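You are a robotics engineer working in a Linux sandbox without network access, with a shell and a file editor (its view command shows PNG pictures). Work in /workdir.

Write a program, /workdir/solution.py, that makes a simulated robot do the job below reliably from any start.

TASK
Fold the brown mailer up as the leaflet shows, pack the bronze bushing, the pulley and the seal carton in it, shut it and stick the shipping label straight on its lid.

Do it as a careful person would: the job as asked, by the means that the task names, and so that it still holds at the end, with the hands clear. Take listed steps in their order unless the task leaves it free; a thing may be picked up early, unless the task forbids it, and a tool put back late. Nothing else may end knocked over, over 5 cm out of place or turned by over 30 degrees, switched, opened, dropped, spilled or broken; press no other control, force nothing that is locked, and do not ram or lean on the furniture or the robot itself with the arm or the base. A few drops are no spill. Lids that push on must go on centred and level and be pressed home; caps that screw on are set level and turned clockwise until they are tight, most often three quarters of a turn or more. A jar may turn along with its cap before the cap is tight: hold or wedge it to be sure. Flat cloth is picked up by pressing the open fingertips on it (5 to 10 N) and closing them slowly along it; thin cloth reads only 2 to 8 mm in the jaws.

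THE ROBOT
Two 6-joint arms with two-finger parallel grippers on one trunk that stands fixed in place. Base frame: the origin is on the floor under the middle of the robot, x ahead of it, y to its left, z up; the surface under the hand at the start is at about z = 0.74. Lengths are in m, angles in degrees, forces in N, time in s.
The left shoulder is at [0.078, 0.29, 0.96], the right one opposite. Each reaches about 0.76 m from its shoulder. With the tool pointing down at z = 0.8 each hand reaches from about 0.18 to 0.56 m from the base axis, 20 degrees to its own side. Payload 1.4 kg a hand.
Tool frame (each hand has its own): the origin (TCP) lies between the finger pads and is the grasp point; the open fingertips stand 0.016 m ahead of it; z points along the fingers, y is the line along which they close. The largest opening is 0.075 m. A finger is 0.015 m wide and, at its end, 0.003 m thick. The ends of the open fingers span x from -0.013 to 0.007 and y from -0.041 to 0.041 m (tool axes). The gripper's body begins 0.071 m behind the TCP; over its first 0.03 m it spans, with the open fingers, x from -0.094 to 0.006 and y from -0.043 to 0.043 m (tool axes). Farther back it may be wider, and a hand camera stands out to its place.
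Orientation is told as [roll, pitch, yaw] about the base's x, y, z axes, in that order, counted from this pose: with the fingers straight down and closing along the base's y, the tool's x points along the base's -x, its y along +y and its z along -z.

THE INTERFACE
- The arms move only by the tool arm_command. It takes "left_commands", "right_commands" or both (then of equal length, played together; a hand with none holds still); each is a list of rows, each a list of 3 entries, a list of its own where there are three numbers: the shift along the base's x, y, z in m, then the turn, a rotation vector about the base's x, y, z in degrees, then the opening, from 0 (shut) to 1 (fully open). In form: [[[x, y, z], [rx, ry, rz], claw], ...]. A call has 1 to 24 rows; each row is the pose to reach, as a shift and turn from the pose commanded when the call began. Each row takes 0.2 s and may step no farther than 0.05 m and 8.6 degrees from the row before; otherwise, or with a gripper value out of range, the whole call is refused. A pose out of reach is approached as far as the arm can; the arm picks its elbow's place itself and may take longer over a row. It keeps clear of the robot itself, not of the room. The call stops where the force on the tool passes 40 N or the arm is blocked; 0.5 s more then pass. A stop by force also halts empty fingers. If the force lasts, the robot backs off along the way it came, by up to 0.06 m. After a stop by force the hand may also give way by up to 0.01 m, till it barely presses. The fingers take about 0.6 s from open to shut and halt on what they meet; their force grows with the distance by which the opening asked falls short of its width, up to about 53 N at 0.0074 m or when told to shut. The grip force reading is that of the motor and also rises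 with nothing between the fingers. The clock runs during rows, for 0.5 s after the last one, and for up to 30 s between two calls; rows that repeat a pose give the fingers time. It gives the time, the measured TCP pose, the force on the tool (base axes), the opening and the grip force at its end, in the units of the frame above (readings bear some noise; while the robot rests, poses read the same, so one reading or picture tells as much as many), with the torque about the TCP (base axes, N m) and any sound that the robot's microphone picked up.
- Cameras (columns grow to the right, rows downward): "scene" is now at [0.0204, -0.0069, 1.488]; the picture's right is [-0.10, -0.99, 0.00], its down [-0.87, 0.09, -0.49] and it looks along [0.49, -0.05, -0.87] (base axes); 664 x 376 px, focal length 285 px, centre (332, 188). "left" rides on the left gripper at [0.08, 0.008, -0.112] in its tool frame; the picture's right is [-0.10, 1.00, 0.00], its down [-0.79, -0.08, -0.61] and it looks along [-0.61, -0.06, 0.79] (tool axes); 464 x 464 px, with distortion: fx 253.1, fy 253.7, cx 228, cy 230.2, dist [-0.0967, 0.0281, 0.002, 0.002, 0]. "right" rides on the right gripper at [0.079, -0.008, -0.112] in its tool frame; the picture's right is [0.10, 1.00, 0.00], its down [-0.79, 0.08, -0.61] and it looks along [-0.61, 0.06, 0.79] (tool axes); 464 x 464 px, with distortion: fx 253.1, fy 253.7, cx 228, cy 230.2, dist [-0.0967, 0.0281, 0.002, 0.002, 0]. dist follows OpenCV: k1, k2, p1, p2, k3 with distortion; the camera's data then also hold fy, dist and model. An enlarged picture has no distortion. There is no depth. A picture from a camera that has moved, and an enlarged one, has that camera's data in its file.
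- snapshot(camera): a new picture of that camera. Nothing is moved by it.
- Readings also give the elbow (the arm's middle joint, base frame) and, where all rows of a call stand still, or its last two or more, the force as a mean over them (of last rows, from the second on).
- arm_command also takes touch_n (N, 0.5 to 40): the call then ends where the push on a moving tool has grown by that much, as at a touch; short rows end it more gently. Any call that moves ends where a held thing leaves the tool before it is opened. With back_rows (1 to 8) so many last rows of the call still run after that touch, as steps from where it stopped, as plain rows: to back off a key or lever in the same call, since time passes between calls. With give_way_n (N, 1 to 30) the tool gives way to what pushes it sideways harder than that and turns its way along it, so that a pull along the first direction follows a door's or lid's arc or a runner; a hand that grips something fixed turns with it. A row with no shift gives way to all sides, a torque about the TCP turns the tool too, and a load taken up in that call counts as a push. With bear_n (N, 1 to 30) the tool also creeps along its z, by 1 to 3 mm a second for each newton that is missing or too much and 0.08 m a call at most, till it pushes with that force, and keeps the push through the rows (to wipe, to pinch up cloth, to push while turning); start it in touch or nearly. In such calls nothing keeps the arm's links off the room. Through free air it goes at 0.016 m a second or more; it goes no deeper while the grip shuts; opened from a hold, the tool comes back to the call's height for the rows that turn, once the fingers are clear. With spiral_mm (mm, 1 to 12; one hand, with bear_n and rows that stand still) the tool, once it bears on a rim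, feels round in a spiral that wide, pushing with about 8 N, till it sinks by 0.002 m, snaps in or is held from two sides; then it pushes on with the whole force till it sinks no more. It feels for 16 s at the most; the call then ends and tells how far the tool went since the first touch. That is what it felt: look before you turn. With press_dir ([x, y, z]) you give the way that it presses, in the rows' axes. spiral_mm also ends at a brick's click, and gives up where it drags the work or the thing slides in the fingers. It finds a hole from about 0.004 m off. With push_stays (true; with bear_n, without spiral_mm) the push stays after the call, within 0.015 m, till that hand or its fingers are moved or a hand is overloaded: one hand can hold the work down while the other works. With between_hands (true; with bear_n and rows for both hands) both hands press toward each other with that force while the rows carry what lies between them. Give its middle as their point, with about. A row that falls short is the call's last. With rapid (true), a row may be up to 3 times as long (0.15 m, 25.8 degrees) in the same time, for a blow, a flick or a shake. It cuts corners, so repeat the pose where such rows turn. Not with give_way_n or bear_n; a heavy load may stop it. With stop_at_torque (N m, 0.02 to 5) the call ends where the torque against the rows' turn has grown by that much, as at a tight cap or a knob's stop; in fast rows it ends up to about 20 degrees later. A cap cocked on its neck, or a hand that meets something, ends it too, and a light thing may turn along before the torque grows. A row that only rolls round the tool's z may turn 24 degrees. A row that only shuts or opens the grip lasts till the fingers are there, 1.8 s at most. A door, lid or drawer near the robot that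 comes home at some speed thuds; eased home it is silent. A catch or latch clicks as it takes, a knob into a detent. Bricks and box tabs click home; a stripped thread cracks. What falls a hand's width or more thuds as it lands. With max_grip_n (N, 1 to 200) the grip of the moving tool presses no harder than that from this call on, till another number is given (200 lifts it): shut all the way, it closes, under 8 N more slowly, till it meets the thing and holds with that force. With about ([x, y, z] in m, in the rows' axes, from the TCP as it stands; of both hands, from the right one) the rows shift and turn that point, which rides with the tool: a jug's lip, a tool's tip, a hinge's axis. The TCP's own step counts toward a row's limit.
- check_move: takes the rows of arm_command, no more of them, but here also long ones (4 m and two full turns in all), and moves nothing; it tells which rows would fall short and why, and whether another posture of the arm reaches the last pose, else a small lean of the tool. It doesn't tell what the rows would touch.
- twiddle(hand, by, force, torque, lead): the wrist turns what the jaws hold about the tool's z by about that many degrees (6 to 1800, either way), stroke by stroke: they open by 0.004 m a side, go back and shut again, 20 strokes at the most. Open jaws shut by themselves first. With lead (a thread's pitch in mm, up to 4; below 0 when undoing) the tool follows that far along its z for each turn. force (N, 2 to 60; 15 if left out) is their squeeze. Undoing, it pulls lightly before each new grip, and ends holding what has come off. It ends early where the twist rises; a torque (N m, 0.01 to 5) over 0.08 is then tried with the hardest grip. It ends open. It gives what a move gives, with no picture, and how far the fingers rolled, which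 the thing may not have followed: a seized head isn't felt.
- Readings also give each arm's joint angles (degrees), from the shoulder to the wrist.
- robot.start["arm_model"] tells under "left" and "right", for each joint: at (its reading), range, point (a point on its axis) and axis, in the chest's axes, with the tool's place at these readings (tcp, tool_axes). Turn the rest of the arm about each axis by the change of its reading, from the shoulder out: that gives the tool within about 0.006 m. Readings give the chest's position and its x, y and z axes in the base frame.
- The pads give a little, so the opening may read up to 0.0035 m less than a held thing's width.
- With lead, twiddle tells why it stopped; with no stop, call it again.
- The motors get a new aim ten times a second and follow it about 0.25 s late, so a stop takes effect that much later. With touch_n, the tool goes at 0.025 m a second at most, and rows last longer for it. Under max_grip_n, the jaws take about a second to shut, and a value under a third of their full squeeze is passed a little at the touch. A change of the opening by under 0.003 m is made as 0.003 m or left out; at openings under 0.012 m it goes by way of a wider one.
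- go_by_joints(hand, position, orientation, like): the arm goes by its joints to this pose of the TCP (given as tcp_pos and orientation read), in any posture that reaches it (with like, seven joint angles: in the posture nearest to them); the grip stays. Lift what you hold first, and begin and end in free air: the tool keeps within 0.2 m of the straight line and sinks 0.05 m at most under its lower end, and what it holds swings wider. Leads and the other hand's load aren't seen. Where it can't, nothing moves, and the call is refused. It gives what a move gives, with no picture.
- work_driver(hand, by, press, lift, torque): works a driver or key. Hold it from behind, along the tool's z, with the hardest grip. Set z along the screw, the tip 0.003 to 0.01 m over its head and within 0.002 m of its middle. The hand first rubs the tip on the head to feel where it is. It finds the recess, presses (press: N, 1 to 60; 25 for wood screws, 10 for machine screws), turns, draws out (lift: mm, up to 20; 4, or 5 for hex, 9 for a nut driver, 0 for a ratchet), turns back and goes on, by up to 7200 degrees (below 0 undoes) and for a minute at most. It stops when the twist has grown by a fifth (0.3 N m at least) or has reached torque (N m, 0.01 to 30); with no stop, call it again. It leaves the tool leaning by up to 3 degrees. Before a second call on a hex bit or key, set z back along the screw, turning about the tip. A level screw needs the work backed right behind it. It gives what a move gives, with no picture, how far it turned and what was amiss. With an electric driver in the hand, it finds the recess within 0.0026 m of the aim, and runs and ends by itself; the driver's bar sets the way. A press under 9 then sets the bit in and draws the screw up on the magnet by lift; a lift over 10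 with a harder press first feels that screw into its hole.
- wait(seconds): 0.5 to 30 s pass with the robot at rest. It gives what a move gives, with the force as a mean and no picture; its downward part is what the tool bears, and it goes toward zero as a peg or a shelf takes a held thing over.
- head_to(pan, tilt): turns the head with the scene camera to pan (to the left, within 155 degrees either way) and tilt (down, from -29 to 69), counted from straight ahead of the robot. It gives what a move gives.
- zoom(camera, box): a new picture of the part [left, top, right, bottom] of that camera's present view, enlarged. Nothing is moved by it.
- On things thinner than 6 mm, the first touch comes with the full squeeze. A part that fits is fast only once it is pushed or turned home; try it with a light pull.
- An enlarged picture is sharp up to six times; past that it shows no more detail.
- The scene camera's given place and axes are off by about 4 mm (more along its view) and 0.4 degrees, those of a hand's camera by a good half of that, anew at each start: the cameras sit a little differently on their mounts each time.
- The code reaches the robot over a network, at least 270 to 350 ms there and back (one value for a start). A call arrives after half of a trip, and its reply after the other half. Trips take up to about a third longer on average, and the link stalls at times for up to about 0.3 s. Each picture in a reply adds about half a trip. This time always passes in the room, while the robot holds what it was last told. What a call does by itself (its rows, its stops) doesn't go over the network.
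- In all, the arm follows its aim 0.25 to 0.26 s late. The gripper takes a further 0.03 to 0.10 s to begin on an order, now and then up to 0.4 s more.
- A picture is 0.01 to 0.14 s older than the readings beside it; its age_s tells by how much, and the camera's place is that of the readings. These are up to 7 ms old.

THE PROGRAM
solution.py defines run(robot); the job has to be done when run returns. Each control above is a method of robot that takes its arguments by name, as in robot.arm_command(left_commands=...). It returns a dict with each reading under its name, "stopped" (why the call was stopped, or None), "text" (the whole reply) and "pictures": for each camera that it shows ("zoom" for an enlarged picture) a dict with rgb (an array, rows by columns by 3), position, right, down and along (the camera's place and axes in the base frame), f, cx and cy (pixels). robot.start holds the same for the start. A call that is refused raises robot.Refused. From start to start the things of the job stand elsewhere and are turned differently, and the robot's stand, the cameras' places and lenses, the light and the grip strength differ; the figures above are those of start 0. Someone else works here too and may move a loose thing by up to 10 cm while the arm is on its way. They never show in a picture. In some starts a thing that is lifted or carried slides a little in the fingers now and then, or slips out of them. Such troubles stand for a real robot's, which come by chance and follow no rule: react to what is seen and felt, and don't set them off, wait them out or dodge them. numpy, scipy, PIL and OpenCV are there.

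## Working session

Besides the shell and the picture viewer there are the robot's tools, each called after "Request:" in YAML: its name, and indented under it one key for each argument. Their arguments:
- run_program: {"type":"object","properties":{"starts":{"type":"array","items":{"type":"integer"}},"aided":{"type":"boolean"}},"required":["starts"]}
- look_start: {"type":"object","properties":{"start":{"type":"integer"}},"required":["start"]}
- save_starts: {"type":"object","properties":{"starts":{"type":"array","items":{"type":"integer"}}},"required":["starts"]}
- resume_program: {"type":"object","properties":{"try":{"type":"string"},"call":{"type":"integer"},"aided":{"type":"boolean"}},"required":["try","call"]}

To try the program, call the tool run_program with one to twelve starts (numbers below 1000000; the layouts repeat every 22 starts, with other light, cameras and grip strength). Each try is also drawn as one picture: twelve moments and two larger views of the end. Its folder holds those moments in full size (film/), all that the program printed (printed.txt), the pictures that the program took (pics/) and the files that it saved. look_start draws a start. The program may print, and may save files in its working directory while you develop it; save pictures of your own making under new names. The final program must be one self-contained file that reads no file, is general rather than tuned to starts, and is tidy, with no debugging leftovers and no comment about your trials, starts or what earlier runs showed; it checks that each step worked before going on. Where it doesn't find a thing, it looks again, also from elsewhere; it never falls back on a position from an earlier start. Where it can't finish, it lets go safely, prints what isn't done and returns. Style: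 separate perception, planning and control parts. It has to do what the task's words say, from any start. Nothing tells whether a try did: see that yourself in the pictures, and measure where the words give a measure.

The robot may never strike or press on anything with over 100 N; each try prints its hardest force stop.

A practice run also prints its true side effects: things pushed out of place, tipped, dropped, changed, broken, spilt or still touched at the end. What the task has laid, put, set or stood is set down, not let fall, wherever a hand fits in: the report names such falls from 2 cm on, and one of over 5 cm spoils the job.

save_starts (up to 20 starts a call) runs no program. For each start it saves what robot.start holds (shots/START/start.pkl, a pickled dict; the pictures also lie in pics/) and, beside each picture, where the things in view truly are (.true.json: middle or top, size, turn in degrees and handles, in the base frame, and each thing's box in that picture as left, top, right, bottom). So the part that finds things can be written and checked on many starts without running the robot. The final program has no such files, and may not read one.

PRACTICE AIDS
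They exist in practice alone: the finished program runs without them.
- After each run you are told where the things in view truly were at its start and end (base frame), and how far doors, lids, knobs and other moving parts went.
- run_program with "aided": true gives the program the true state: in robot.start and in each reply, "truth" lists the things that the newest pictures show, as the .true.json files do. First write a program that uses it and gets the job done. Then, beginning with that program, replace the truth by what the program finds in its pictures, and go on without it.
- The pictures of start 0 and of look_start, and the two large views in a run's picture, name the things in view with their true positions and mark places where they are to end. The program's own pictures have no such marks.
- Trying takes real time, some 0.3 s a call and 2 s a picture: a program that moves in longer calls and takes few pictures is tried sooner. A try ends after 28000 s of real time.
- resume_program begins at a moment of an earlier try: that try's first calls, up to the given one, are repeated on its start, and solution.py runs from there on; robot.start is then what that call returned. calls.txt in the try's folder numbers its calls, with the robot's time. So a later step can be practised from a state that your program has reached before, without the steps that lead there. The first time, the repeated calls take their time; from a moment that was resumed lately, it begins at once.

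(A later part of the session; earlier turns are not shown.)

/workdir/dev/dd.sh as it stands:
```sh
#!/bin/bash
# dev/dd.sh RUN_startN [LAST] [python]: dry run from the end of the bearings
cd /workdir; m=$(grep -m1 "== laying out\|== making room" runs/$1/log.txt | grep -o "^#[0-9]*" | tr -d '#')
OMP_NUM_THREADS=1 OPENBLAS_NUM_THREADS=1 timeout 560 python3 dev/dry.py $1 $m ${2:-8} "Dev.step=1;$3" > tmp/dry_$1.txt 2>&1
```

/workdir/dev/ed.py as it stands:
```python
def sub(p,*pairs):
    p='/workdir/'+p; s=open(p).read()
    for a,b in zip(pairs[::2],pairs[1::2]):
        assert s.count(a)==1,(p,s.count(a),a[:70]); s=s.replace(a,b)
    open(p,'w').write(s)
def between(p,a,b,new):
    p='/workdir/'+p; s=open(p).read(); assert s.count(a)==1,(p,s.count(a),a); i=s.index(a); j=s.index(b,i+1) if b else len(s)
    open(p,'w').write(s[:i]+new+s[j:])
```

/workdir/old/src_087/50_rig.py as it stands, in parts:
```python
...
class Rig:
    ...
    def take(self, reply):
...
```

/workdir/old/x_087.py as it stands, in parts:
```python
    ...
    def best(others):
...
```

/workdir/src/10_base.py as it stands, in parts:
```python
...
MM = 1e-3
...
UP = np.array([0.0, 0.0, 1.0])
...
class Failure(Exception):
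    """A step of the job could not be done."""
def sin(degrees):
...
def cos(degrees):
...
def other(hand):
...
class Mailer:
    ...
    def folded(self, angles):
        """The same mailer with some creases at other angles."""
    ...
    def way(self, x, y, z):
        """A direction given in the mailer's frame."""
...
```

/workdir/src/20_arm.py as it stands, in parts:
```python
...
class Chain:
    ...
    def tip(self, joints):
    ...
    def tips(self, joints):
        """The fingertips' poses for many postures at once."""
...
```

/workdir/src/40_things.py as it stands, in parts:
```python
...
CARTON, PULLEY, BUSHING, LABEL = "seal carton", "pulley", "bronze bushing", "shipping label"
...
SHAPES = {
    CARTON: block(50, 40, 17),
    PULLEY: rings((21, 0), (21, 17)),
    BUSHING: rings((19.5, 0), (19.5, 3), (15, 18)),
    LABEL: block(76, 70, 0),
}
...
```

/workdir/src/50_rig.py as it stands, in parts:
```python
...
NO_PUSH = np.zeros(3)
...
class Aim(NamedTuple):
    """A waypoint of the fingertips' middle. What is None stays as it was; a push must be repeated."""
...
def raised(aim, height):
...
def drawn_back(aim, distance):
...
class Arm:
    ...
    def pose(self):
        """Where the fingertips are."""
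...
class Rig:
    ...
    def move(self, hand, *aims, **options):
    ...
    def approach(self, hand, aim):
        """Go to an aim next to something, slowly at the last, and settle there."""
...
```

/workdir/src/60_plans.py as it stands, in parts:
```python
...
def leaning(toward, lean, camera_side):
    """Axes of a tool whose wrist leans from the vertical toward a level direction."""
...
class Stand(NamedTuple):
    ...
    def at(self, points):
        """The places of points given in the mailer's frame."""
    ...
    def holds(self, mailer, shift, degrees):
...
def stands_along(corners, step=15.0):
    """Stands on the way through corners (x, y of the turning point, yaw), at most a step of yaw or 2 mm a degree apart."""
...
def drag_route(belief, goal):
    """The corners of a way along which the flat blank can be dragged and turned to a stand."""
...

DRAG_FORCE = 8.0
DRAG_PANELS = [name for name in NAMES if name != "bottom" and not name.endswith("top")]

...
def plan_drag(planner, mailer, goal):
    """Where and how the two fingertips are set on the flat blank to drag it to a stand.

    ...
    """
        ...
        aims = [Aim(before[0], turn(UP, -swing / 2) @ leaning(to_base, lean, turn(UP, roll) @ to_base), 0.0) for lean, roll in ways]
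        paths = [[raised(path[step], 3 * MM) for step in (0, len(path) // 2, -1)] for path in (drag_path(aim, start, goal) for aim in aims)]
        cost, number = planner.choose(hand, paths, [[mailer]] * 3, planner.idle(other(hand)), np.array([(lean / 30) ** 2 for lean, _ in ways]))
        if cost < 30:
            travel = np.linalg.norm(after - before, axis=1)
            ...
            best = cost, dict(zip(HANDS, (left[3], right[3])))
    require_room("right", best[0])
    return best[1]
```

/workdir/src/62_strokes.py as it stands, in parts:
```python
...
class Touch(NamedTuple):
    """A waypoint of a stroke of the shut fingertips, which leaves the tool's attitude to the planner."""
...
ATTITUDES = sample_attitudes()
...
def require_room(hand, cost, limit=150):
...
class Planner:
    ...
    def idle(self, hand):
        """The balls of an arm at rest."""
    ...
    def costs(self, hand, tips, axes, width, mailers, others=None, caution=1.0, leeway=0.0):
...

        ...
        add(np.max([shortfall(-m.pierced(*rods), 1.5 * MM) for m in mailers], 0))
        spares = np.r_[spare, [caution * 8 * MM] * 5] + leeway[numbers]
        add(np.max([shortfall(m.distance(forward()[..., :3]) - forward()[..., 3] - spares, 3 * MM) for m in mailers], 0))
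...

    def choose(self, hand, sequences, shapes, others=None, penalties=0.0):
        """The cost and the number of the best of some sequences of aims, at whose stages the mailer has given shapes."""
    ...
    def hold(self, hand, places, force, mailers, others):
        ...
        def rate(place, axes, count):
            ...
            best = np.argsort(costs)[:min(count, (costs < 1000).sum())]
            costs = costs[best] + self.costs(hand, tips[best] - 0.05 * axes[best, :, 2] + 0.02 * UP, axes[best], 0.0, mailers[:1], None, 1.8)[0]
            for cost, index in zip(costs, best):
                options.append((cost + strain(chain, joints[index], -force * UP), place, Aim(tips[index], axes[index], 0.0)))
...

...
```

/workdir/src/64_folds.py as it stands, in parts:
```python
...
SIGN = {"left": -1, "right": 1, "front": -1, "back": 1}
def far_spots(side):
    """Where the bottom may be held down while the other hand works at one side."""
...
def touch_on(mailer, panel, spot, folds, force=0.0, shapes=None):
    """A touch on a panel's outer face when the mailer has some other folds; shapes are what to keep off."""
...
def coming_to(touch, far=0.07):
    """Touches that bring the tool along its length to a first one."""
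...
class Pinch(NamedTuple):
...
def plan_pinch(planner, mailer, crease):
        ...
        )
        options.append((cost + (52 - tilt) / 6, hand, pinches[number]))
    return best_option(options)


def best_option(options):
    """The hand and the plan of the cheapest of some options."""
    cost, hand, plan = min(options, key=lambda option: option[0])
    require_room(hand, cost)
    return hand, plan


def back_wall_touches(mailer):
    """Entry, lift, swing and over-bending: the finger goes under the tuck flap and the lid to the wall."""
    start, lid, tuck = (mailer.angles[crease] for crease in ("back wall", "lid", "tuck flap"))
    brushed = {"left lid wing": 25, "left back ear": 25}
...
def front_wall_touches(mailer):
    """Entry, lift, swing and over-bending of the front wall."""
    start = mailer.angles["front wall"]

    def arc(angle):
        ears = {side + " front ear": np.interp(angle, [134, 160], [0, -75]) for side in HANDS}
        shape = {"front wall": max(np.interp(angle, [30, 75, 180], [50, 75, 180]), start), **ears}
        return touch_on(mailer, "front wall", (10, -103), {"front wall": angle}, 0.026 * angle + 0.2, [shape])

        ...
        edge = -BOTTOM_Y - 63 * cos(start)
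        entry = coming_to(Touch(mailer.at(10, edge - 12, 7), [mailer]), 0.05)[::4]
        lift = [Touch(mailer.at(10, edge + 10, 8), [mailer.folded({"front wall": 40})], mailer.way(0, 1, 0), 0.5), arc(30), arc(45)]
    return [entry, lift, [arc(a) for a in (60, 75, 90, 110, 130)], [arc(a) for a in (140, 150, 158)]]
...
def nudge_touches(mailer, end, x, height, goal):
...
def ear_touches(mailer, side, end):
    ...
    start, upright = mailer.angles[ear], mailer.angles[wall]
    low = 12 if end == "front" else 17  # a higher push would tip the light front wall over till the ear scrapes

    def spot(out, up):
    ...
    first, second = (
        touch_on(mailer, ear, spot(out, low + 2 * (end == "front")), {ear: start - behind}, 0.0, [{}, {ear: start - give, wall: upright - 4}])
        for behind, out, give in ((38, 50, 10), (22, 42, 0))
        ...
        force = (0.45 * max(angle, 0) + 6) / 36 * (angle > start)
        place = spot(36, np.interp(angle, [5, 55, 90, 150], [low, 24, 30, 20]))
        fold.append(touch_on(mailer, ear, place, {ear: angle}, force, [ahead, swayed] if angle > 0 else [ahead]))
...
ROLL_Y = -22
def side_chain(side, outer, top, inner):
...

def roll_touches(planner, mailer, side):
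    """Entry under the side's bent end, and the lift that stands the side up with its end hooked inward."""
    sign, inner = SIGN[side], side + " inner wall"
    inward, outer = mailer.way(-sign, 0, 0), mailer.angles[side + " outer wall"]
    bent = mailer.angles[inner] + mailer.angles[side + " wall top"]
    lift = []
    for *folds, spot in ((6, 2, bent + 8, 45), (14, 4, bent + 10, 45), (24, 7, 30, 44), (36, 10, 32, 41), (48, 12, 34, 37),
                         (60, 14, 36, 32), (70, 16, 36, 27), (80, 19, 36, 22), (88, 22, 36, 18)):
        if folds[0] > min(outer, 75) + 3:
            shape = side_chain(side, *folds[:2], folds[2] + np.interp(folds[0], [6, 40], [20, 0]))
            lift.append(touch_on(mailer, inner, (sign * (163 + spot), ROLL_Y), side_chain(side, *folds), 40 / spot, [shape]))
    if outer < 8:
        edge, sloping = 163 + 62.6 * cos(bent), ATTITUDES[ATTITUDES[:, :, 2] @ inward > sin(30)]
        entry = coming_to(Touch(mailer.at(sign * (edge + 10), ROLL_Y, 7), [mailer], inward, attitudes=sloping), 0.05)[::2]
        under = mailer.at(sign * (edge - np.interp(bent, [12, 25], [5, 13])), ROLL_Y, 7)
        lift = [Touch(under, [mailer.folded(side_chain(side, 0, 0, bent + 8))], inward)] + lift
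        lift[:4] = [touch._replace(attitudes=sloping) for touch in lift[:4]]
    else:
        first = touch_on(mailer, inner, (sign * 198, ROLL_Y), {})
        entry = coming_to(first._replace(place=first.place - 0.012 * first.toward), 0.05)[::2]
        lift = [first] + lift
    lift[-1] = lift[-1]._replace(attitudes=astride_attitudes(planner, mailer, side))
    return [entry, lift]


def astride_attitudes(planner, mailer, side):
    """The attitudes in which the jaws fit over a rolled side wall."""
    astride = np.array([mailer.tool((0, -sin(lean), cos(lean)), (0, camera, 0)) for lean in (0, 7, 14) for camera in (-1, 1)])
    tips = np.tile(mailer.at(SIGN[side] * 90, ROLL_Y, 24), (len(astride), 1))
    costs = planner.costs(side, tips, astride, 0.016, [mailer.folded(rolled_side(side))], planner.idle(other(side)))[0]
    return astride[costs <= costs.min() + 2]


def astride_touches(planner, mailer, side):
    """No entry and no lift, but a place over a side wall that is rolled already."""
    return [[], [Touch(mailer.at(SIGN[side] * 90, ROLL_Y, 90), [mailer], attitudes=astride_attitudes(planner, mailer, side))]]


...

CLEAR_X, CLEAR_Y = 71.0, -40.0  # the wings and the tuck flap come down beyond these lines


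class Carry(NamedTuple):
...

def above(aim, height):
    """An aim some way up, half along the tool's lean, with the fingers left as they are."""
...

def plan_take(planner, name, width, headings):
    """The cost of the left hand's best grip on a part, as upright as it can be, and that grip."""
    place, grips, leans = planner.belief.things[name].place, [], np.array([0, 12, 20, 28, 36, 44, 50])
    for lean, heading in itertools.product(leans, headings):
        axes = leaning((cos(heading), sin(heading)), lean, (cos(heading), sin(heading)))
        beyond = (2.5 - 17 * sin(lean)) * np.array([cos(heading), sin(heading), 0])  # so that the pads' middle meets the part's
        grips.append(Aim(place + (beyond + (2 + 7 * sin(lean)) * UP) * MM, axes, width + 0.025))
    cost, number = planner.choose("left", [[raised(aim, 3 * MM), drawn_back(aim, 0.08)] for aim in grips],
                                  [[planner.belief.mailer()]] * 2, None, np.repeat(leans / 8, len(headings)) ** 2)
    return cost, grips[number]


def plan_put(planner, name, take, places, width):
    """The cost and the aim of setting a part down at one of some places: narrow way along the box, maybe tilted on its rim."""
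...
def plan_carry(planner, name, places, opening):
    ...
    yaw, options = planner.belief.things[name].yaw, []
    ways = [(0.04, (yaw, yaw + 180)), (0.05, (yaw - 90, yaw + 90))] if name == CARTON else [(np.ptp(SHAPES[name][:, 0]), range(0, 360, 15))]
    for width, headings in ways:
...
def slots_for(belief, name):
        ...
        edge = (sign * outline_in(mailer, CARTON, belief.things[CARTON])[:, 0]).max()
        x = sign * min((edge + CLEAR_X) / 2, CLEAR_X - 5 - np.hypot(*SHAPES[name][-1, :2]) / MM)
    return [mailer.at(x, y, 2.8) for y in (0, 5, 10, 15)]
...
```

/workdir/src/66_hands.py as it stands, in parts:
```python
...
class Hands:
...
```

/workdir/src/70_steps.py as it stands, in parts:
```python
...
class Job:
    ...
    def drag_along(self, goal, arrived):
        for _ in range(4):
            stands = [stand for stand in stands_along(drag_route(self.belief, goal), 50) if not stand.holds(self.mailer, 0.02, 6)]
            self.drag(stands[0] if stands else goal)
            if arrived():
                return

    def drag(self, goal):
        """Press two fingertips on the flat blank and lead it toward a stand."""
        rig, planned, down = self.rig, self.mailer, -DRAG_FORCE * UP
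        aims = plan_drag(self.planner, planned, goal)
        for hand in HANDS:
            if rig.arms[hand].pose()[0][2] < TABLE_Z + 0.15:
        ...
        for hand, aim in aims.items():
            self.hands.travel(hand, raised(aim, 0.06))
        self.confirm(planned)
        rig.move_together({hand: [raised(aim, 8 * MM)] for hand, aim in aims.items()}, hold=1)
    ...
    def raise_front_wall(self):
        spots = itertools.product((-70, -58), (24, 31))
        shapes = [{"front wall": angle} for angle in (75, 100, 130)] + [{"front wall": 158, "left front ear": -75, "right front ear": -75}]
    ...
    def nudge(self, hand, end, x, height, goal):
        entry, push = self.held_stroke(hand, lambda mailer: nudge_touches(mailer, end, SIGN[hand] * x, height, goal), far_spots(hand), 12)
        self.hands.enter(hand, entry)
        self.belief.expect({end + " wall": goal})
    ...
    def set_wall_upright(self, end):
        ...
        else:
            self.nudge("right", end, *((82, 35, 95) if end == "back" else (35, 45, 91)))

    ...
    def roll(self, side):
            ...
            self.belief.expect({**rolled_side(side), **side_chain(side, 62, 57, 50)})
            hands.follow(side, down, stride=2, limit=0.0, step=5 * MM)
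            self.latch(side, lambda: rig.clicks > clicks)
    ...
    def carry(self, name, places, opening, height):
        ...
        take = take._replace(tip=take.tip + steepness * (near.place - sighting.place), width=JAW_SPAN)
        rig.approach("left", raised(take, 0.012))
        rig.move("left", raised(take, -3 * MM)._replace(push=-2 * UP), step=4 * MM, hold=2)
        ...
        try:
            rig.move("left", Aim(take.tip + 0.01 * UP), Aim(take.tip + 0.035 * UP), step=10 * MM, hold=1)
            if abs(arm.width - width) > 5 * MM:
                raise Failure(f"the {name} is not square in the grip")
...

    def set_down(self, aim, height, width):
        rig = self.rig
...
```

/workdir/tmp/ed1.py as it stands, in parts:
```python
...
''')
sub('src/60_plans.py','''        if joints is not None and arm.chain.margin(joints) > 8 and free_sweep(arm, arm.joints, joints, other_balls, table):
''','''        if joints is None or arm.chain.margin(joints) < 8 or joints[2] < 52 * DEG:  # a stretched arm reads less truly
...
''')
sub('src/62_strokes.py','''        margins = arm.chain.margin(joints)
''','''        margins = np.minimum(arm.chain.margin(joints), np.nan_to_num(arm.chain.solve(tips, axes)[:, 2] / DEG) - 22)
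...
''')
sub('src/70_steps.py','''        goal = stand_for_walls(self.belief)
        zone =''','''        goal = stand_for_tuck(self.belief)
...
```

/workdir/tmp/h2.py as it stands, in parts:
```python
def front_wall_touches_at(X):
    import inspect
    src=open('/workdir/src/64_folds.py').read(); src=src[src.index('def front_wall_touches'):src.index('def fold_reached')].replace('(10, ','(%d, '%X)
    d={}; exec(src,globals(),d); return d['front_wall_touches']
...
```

```bash
cd /workdir && cp -r src old/src_114 && cat > tmp/e1.py <<'EOF'
import sys; sys.path.insert(0,'dev')
from ed import *
# 1 front wall
sub('src/70_steps.py','spots = itertools.product((-70, -58), (24, 31))','spots = itertools.product((-122, -108), (20, 28))')
sub('src/64_folds.py','''    start = mailer.angles["front wall"]

    def arc''','''    start, x = mailer.angles["front wall"], -55  # near the hand that holds the blank, so that it does not turn

    def arc''','"front wall", (10, -103)','"front wall", (x, -103)','mailer.at(10, edge - 12, 7)','mailer.at(x, edge - 12, 7)','mailer.at(10, edge + 10, 8)','mailer.at(x, edge + 10, 8)')
# holder: check the way down
sub('src/62_strokes.py','''            costs = costs[best] + self.costs(hand, tips[best] - 0.05 * axes[best, :, 2] + 0.02 * UP, axes[best], 0.0, mailers[:1], None, 1.8)[0]
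''','''            ways_up = [share * (0.02 * UP - 0.05 * axes[best, :, 2]) for share in (0.35, 0.7, 1)]
            costs = costs[best] + np.max([self.costs(hand, tips[best] + way, axes[best], 0.0, mailers[:1], None, 1.8)[0] for way in ways_up], 0)
''','spares = np.r_[spare, [caution * 8 * MM] * 5]','spares = np.r_[spare, [caution * 13 * MM] * 5]')
# 2 nudge
sub('src/70_steps.py','''        entry, push = self.held_stroke(hand, lambda mailer: nudge_touches(mailer, end, SIGN[hand] * x, height, goal), far_spots(hand), 12)
''','''        shapes = [{end + " wall": angle} for angle in (goal, (goal + self.mailer.angles[end + " wall"]) / 2)]
        entry, push = self.held_stroke(hand, lambda mailer: nudge_touches(mailer, end, SIGN[hand] * x, height, goal), far_spots(hand), 12, shapes)
''','(82, 35, 95) if end == "back"','(75, 35, 95) if end == "back"')
# 3 ears
sub('src/64_folds.py','''    low = 12 if end == "front" else 17  # a higher push would tip the light front wall over till the ear scrapes
''','''    heights = (12, 14, 24, 30, 20) if end == "front" else (17, 23, 28, 28, 20)  # pushed higher, the wall tips till the ear scrapes
''','spot(out, low + 2 * (end == "front"))','spot(out, max(heights[0], 14))','np.interp(angle, [5, 55, 90, 150], [low, 24, 30, 20])','np.interp(angle, [15, 48, 80, 108, 150], heights)')
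# 4 roll
between('src/64_folds.py','def roll_touches','def astride_attitudes','''def roll_touches(planner, mailer, side):
    """Entry under the side's bent end, and the lift that stands the side up with its end hooked inward.

    A finger that slid inward under load would buckle the side; so it lifts the end, lets it spring back and takes it farther in.
    """
    sign, inner = SIGN[side], side + " inner wall"
    inward, outer = mailer.way(-sign, 0, 0), mailer.angles[side + " outer wall"]
    bent = mailer.angles[inner] + mailer.angles[side + " wall top"]

    def touch(spot, *folds):
        shape = side_chain(side, *folds[:2], folds[2] + np.interp(folds[0], [6, 40], [20, 0]) * (spot > 30))
        return touch_on(mailer, inner, (sign * (163 + spot), ROLL_Y), side_chain(side, *folds), 40 / spot, [shape])

    def short_of(touch, shape):
        return touch._replace(place=touch.place - 0.012 * touch.toward, mailers=[shape], force=0.0)

    rises = ((6, 2, bent + 8), (14, 4, bent + 10), (24, 7, 30), (36, 10, 32), (48, 12, 34), (58, 12, 34))
    stands = ((36, 6, 24), (50, 10, 28), (64, 14, 32), (78, 18, 36), (88, 22, 36))
    lift = [touch(18, *folds) for folds in stands if folds[0] > min(outer, 75) + 3]
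    lift[-1] = lift[-1]._replace(attitudes=astride_attitudes(planner, mailer, side))
    if outer < 20:
        sprung = mailer.folded(side_chain(side, 27, 4, 19))
        again = [short_of(touch(spot, 27, 4, 19), sprung) for spot in (44, 18)]
        lift = [touch(44, *folds) for folds in rises if folds[0] > outer + 3] + [touch(44, 40, 8, 26)] + again + lift
    if outer < 8:
        edge, sloping = 163 + 62.6 * cos(bent), ATTITUDES[ATTITUDES[:, :, 2] @ inward > sin(30)]
        entry = coming_to(Touch(mailer.at(sign * (edge + 10), ROLL_Y, 7), [mailer], inward, attitudes=sloping), 0.05)[::2]
        under = mailer.at(sign * (edge - np.interp(bent, [12, 25], [5, 13])), ROLL_Y, 7)
        lift = [Touch(under, [mailer.folded(side_chain(side, 0, 0, bent + 8))], inward)] + lift
        lift[:4] = [touch._replace(attitudes=sloping) for touch in lift[:4]]
    else:
        first = touch_on(mailer, inner, (sign * (207 if outer < 20 else 181), ROLL_Y), {})
        entry, lift = coming_to(short_of(first, mailer), 0.05)[::2], [first] + lift
    return [entry, lift]


''')
sub('src/70_steps.py','hands.follow(side, down, stride=2, limit=0.0, step=5 * MM)','hands.follow(side, down, stride=2, limit=0.0, step=5 * MM, blocked=0.022)')
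# 5 grips
between('src/64_folds.py','def plan_take','def plan_put','''def plan_take(planner, name, width, headings):
    """The cost of the left hand's best grip on a part, as upright as it can be, and that grip."""
    place, grips, leans = planner.belief.things[name].place, [], np.array([0, 12, 20, 28, 36, 44, 50])
    for lean, heading in itertools.product(leans, headings):
        toward = np.array([cos(heading), sin(heading), 0])
        offset = sin(lean) * (7 * UP - 12 * toward) * MM  # a corner of the pads is lowest, and their middle meets the part's
        grips.append(Aim(place + offset + GRIP_HEIGHTS[name] * UP, leaning(toward, lean, toward), 0.068))
    cost, number = planner.choose("left", [[raised(aim, 5 * MM), drawn_back(aim, 0.08)] for aim in grips],
                                  [[planner.belief.mailer()]] * 2, None, np.repeat(leans / 8, len(headings)) ** 2)
    return cost, grips[number]


''')
sub('src/64_folds.py','def plan_take(planner, name, width, headings)','def plan_take(planner, name, headings)','plan_take(planner, name, width, headings)','plan_take(planner, name, headings)',
 '[(np.ptp(SHAPES[name][:, 0]), range(0, 360, 15))]','[(2 * radius_of(name), range(0, 360, 15))]',
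 '''come down beyond these lines
''','''come down beyond these lines
GRIP_HEIGHTS = {CARTON: 0.0, PULLEY: 0.0, BUSHING: 7 * MM}  # of the fingertips: the bushing is taken above its flange
''','''def above(aim, height):''','''def radius_of(name):
    """The radius of a round part's top."""
    return np.hypot(*SHAPES[name][-1, :2])


def above(aim, height):''','CLEAR_X - 5 - np.hypot(*SHAPES[name][-1, :2]) / MM','CLEAR_X - 5 - radius_of(name) / MM')
between('src/70_steps.py','''        rig.approach("left", raised(take, 0.012))''','''        try:
            rig.move("left", Aim(take.tip + 0.01 * UP)''','''        self.grasp(name, take, width)
''')
sub('src/70_steps.py','''    def set_down(self, aim, height, width):''','''    def grasp(self, name, take, width):
        """Feel for the table with the open fingers on both sides of a part, and shut them at the height that suits it."""
        rig, arm, height = self.rig, self.rig.arms["left"], GRIP_HEIGHTS[name]
        low = raised(take, -height)
        rig.approach("left", raised(low, 9 * MM))
        rig.move("left", raised(low, -2 * MM)._replace(push=-2 * UP), step=4 * MM, hold=2)
        table = arm.pose()[0][2]
        if table > low.tip[2] + 9 * MM:
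            raise Failure(f"a finger has come down on the {name}")
        if height:
            self.hands.follow("left", [Aim(np.r_[take.tip[:2], table + height])] * 2, limit=0.006)
        for force in (10,) if name == CARTON else (9, 200):
            if abs(self.hands.grip("left", force, push=NO_PUSH if height else -2 * UP) - width) > 6 * MM:
                raise Failure(f"the {name} is not square in the grip")

    def set_down(self, aim, height, width):''')
# 6 drag
sub('src/60_plans.py','''        paths = [[raised(path[step], 3 * MM) for step in (0, len(path) // 2, -1)] for path in (drag_path(aim, start, goal) for aim in aims)]
        cost, number = planner.choose(hand, paths, [[mailer]] * 3, planner.idle(other(hand)), np.array([(lean / 30) ** 2 for lean, _ in ways]))
''','''        paths = [[raised(path[step], 3 * MM) for step in (0, len(path) // 2, -1)] + [raised(path[0], DRAG_HOVER)._replace(push=NO_PUSH)]
                 for path in (drag_path(aim, start, goal) for aim in aims)]
        cost, number = planner.choose(hand, paths, [[mailer]] * 4, planner.idle(other(hand)), np.array([(lean / 30) ** 2 for lean, _ in ways]))
''','DRAG_FORCE = 8.0\n','DRAG_FORCE, DRAG_HOVER = 8.0, 0.05\n','''    require_room("right", best[0])
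    return best[1]
''','''    return best


def plan_leg(planner, goal):
    """The next stand on the flat blank's way to a goal, as far on as the arms reach, and the fingertips' aims for the drag."""
    mailer, route = planner.belief.mailer(), drag_route(planner.belief, goal)
    for step in (50, 25, 12):
        stand = next((stand for stand in stands_along(route, step) if not stand.holds(mailer, 0.4 * step * MM, 0.12 * step)), goal)
        cost, aims = plan_drag(planner, mailer, stand)
        if cost < 150:
            return stand, aims
    raise Failure("the hands do not both reach the blank")
''','''"""Where and how the two fingertips are set on the flat blank to drag it to a stand.''','''"""The cost and the aims of the two fingertips that are set on the flat blank to drag it to a stand.''')
sub('src/70_steps.py','''            stands = [stand for stand in stands_along(drag_route(self.belief, goal), 50) if not stand.holds(self.mailer, 0.02, 6)]
            self.drag(stands[0] if stands else goal)
''','''            self.drag(*plan_leg(self.planner, goal))
''','def drag(self, goal):','def drag(self, goal, aims):','''        aims = plan_drag(self.planner, planned, goal)
''','','raised(aim, 0.06))\n        self.confirm','raised(aim, DRAG_HOVER))\n        self.confirm')
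EOF
python3 tmp/e1.py && (for s in 114_start106 114_start111; do dev/dd.sh $s & done; wait; cat tmp/dry_114_start106.txt tmp/dry_114_start111.txt | cut -c1-170)
```

```text
#51 == making room for the work (0 s)
#51 > setting the bronze bushing aside
  carry lean 0 cost 0.0
  carry take lean 0 put tilt 0 z [0.0, 0.0, -1.0] x [-1.0, -0.1, 0.0]
#67 > setting the seal carton aside
  carry lean 12 cost 6.3
  carry take lean 12 put tilt 2 z [0.0, 0.22, -0.97] x [0.1, -1.0, -0.2]
#80 == folding the front and back walls (1 s)
#80 > the tuck flap
  #80 > dragging the blank
  pinch left [-30. 214.] z [0.17, 0.0, -0.98] tilt 52 cost 2.0
#98 > the front wall
  #98 > dragging the blank
  pinch left [ 40. -52.] z [0.34, -0.0, -0.94] tilt 52 cost 2.7
#116 > the back wall
  cost left 8 stroke<held_stroke
  ! ['held_stroke', 'hold_down', 'move', 'move_together'] ['right'] gap 312 margin 33 low 32 body -7
  cost left 8 stroke<held_stroke
  ! ['let_go', 'withdraw', 'move', 'move_together'] ['right'] gap 167 margin 33 low 32 body -7
#137 > the front wall
#158 == folding the ears (10 s)
#158 > the left back ear
  #158 > shifting the mailer
    plan left z [0.0, 0.0, -1.0] x [-1.0, -0.0, 0.0] cost 0.0
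  #167 > easing the back wall
#196 > the left front ear
  #196 > easing the front wall
#225 > the right back ear
  cost right 13 stroke<held_stroke
  cost right 13 stroke<held_stroke
#242 > the right front ear
#259 == rolling the side walls (35 s)
#259 > the right side wall
  #259 > righting the back wall
    cost right 9 stroke<held_stroke
    cost right 9 stroke<held_stroke
  #271 > righting the front wall
  #283 > the right inner wall
    pinch right [163. -28.] z [0.0, 0.34, -0.94] tilt 36 cost 6.0
  cost left 12 hold<held_stroke
#317 > the left side wall
  #317 > the left inner wall
    pinch left [-163.  -28.] z [0.0, 0.34, -0.94] tilt 36 cost 5.7
  cost right 21 hold<held_stroke
  ! ['roll', 'follow', 'move', 'move_together'] ['left'] gap 17 margin 55 low 97 body 68
  ! ['roll', 'follow', 'move', 'move_together'] ['left'] gap 19 margin 54 low 87 body 67
#351 == folding the tuck flap and the wings (48 s)
#351 > the tuck flap
  #351 > shifting the mailer
    plan left z [0.0, 0.0, -1.0] x [-1.0, 0.0, 0.0] cost 0.0
#379 > the left lid wing
  #379 > the left lid wing
    cost left 11 best_option<best_option
    plan left z [0.87, -0.08, -0.49] x [-0.5, -0.1, -0.9] cost 11.1
    cost left 11 best_option<best_option
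    plan left z [0.87, -0.08, -0.49] x [-0.5, -0.1, -0.9] cost 11.1
#419 > the right lid wing
  #419 > the right lid wing
    plan right z [-0.94, -0.12, -0.32] x [0.3, -0.3, -0.9] cost 5.7
    plan right z [-0.94, -0.12, -0.32] x [0.3, -0.3, -0.9] cost 5.7
#459 == packing the parts (57 s)
#459 > packing the seal carton
  carry lean 12 cost 4.5
  carry take lean 12 put tilt 15 z [0.02, 0.45, -0.89] x [0.0, -0.9, -0.5]
#473 > packing the pulley
  carry lean 0 cost 7.6
  carry take lean 0 put tilt 27 z [0.02, 0.45, -0.89] x [0.6, -0.7, -0.4]
#488 > packing the bronze bushing
  carry lean 0 cost 1.7
  carry take lean 0 put tilt 13 z [-0.04, 0.22, -0.97] x [-1.0, -0.0, 0.0]
#505 == shutting the lid (60 s)
#505 > the lid
  plan right z [-0.5, 0.15, -0.85] x [0.9, 0.1, -0.5] cost 3.8
#534 > the lid
#542 == sticking the label on (63 s)
label at yaw -90 [0, 52, 1] take lean 45 cost 0.4
label at yaw -65 [0, 52, 1] take lean 45 cost 0.4
#542 > taking the label
  label at yaw -90 [0, 52, 1] take lean 45 cost 0.4
#553 > laying the label
#568 > pressing the label on
ok 587 66 s
#46 == making room for the work (0 s)
#46 > setting the bronze bushing aside
  carry lean 0 cost 0.0
  carry take lean 0 put tilt 0 z [0.0, 0.0, -1.0] x [0.9, -0.4, 0.0]
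#62 > setting the pulley aside
  carry lean 0 cost 0.0
  carry take lean 0 put tilt 0 z [0.0, 0.0, -1.0] x [0.9, -0.4, 0.0]
#76 > setting the seal carton aside
  cost left 9 best_option<best_option
  carry lean 20 cost 8.6
  carry take lean 20 put tilt 11 z [-0.3, -0.15, -0.94] x [1.0, -0.1, -0.3]
#89 == folding the front and back walls (2 s)
#89 > the tuck flap
  #89 > dragging the blank
  pinch left [-30. 214.] z [0.0, 0.0, -1.0] tilt 52 cost 1.8
#137 > the front wall
  #137 > dragging the blank
  pinch left [ 40. -52.] z [0.17, -0.0, -0.98] tilt 52 cost 2.6
#155 > the back wall
#176 > the front wall
#197 == folding the ears (13 s)
#197 > the left back ear
  #197 > shifting the mailer
    plan left z [0.0, 0.0, -1.0] x [-1.0, -0.0, 0.0] cost 0.0
  #206 > easing the back wall
#235 > the left front ear
  #235 > easing the front wall
#264 > the right back ear
#281 > the right front ear
#298 == rolling the side walls (40 s)
#298 > the right side wall
  #298 > righting the back wall
    cost right 9 stroke<held_stroke
    cost right 9 stroke<held_stroke
  #310 > righting the front wall
  #322 > the right inner wall
    pinch right [163. -28.] z [0.0, 0.34, -0.94] tilt 36 cost 6.2
  cost left 9 hold<held_stroke
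#356 > the left side wall
  #356 > the left inner wall
    pinch left [-163.  -28.] z [0.0, 0.34, -0.94] tilt 36 cost 5.6
  cost right 21 hold<held_stroke
  ! ['roll', 'follow', 'move', 'move_together'] ['left'] gap 17 margin 48 low 97 body 60
  ! ['roll', 'follow', 'move', 'move_together'] ['left'] gap 18 margin 48 low 87 body 58
#390 == folding the tuck flap and the wings (53 s)
#390 > the tuck flap
  #390 > shifting the mailer
    plan left z [0.0, 0.0, -1.0] x [-1.0, 0.0, 0.0] cost 0.0
#418 > the left lid wing
  #418 > the left lid wing
    plan left z [0.87, -0.08, -0.49] x [-0.5, -0.1, -0.9] cost 7.9
    plan left z [0.87, -0.08, -0.49] x [-0.5, -0.1, -0.9] cost 7.9
#458 > the right lid wing
  #458 > the right lid wing
    plan right z [-0.98, -0.06, -0.16] x [0.2, -0.4, -0.9] cost 6.5
    plan right z [-0.98, -0.06, -0.16] x [0.2, -0.4, -0.9] cost 6.5
#498 == packing the parts (62 s)
#498 > packing the seal carton
  carry lean 0 cost 5.8
  carry take lean 0 put tilt 16 z [0.26, 0.07, -0.96] x [-1.0, 0.0, -0.3]
#512 > packing the pulley
  carry lean 0 cost 7.8
  carry take lean 0 put tilt 22 z [-0.19, 0.33, -0.92] x [0.8, -0.5, -0.3]
#527 > packing the bronze bushing
  carry lean 0 cost 0.4
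  carry take lean 0 put tilt 6 z [0.08, 0.08, -0.99] x [-1.0, 0.0, -0.1]
#544 == shutting the lid (66 s)
#544 > the lid
  plan left z [0.34, 0.16, -0.93] x [-0.9, 0.1, -0.3] cost 2.2
#573 > the lid
#581 == sticking the label on (69 s)
label at yaw -90 [0, 52, 1] take lean 45 cost 0.4
label at yaw -65 [0, 52, 1] take lean 45 cost 0.4
#581 > taking the label
  label at yaw -90 [0, 52, 1] take lean 45 cost 0.4
#592 > laying the label
#607 > pressing the label on
ok 626 72 s
```

```bash
cd /workdir && grep -h -A4 "> the left side wall" tmp/dry_11[0-3]*.txt tmp/dry_109*.txt 2>/dev/null | grep "cost\|gap" | sort | uniq -c | sort -rn | head; grep -h "cost.*hold<" runs/114_*/log.txt | awk '{print $2,$3}' | tr '\n' ';'; grep -n "> the left side wall" runs/114_start22/log.txt
```

```text
      1   cost right 19 hold<held_stroke
      1   ! ['roll', 'follow', 'move', 'move_together'] ['left'] gap 19 margin 54 low 97 body 74
      1     pinch left [-163.  -28.] z [0.0, 0.34, -0.94] tilt 36 cost 5.8
      1     pinch left [-163.  -28.] z [0.0, 0.34, -0.94] tilt 36 cost 5.7
      1     ! ['grip', 'grip', 'move', 'move_together'] ['left'] gap 522 margin 36 low 74 body -9
      1     ! ['act', 'bend_up', 'move', 'move_together'] ['left'] gap 522 margin 36 low 74 body -9
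left 58;left 22;left 105;left 84;left 17;left 21;left 41;left 142;right 31;right 33;right 42;right 40;right 39;left 29;left 56;left 34;110:#485 > the left side wall
```

```bash
cd /workdir
python3 dev/mk.py 8
```

```text
(no output)
```

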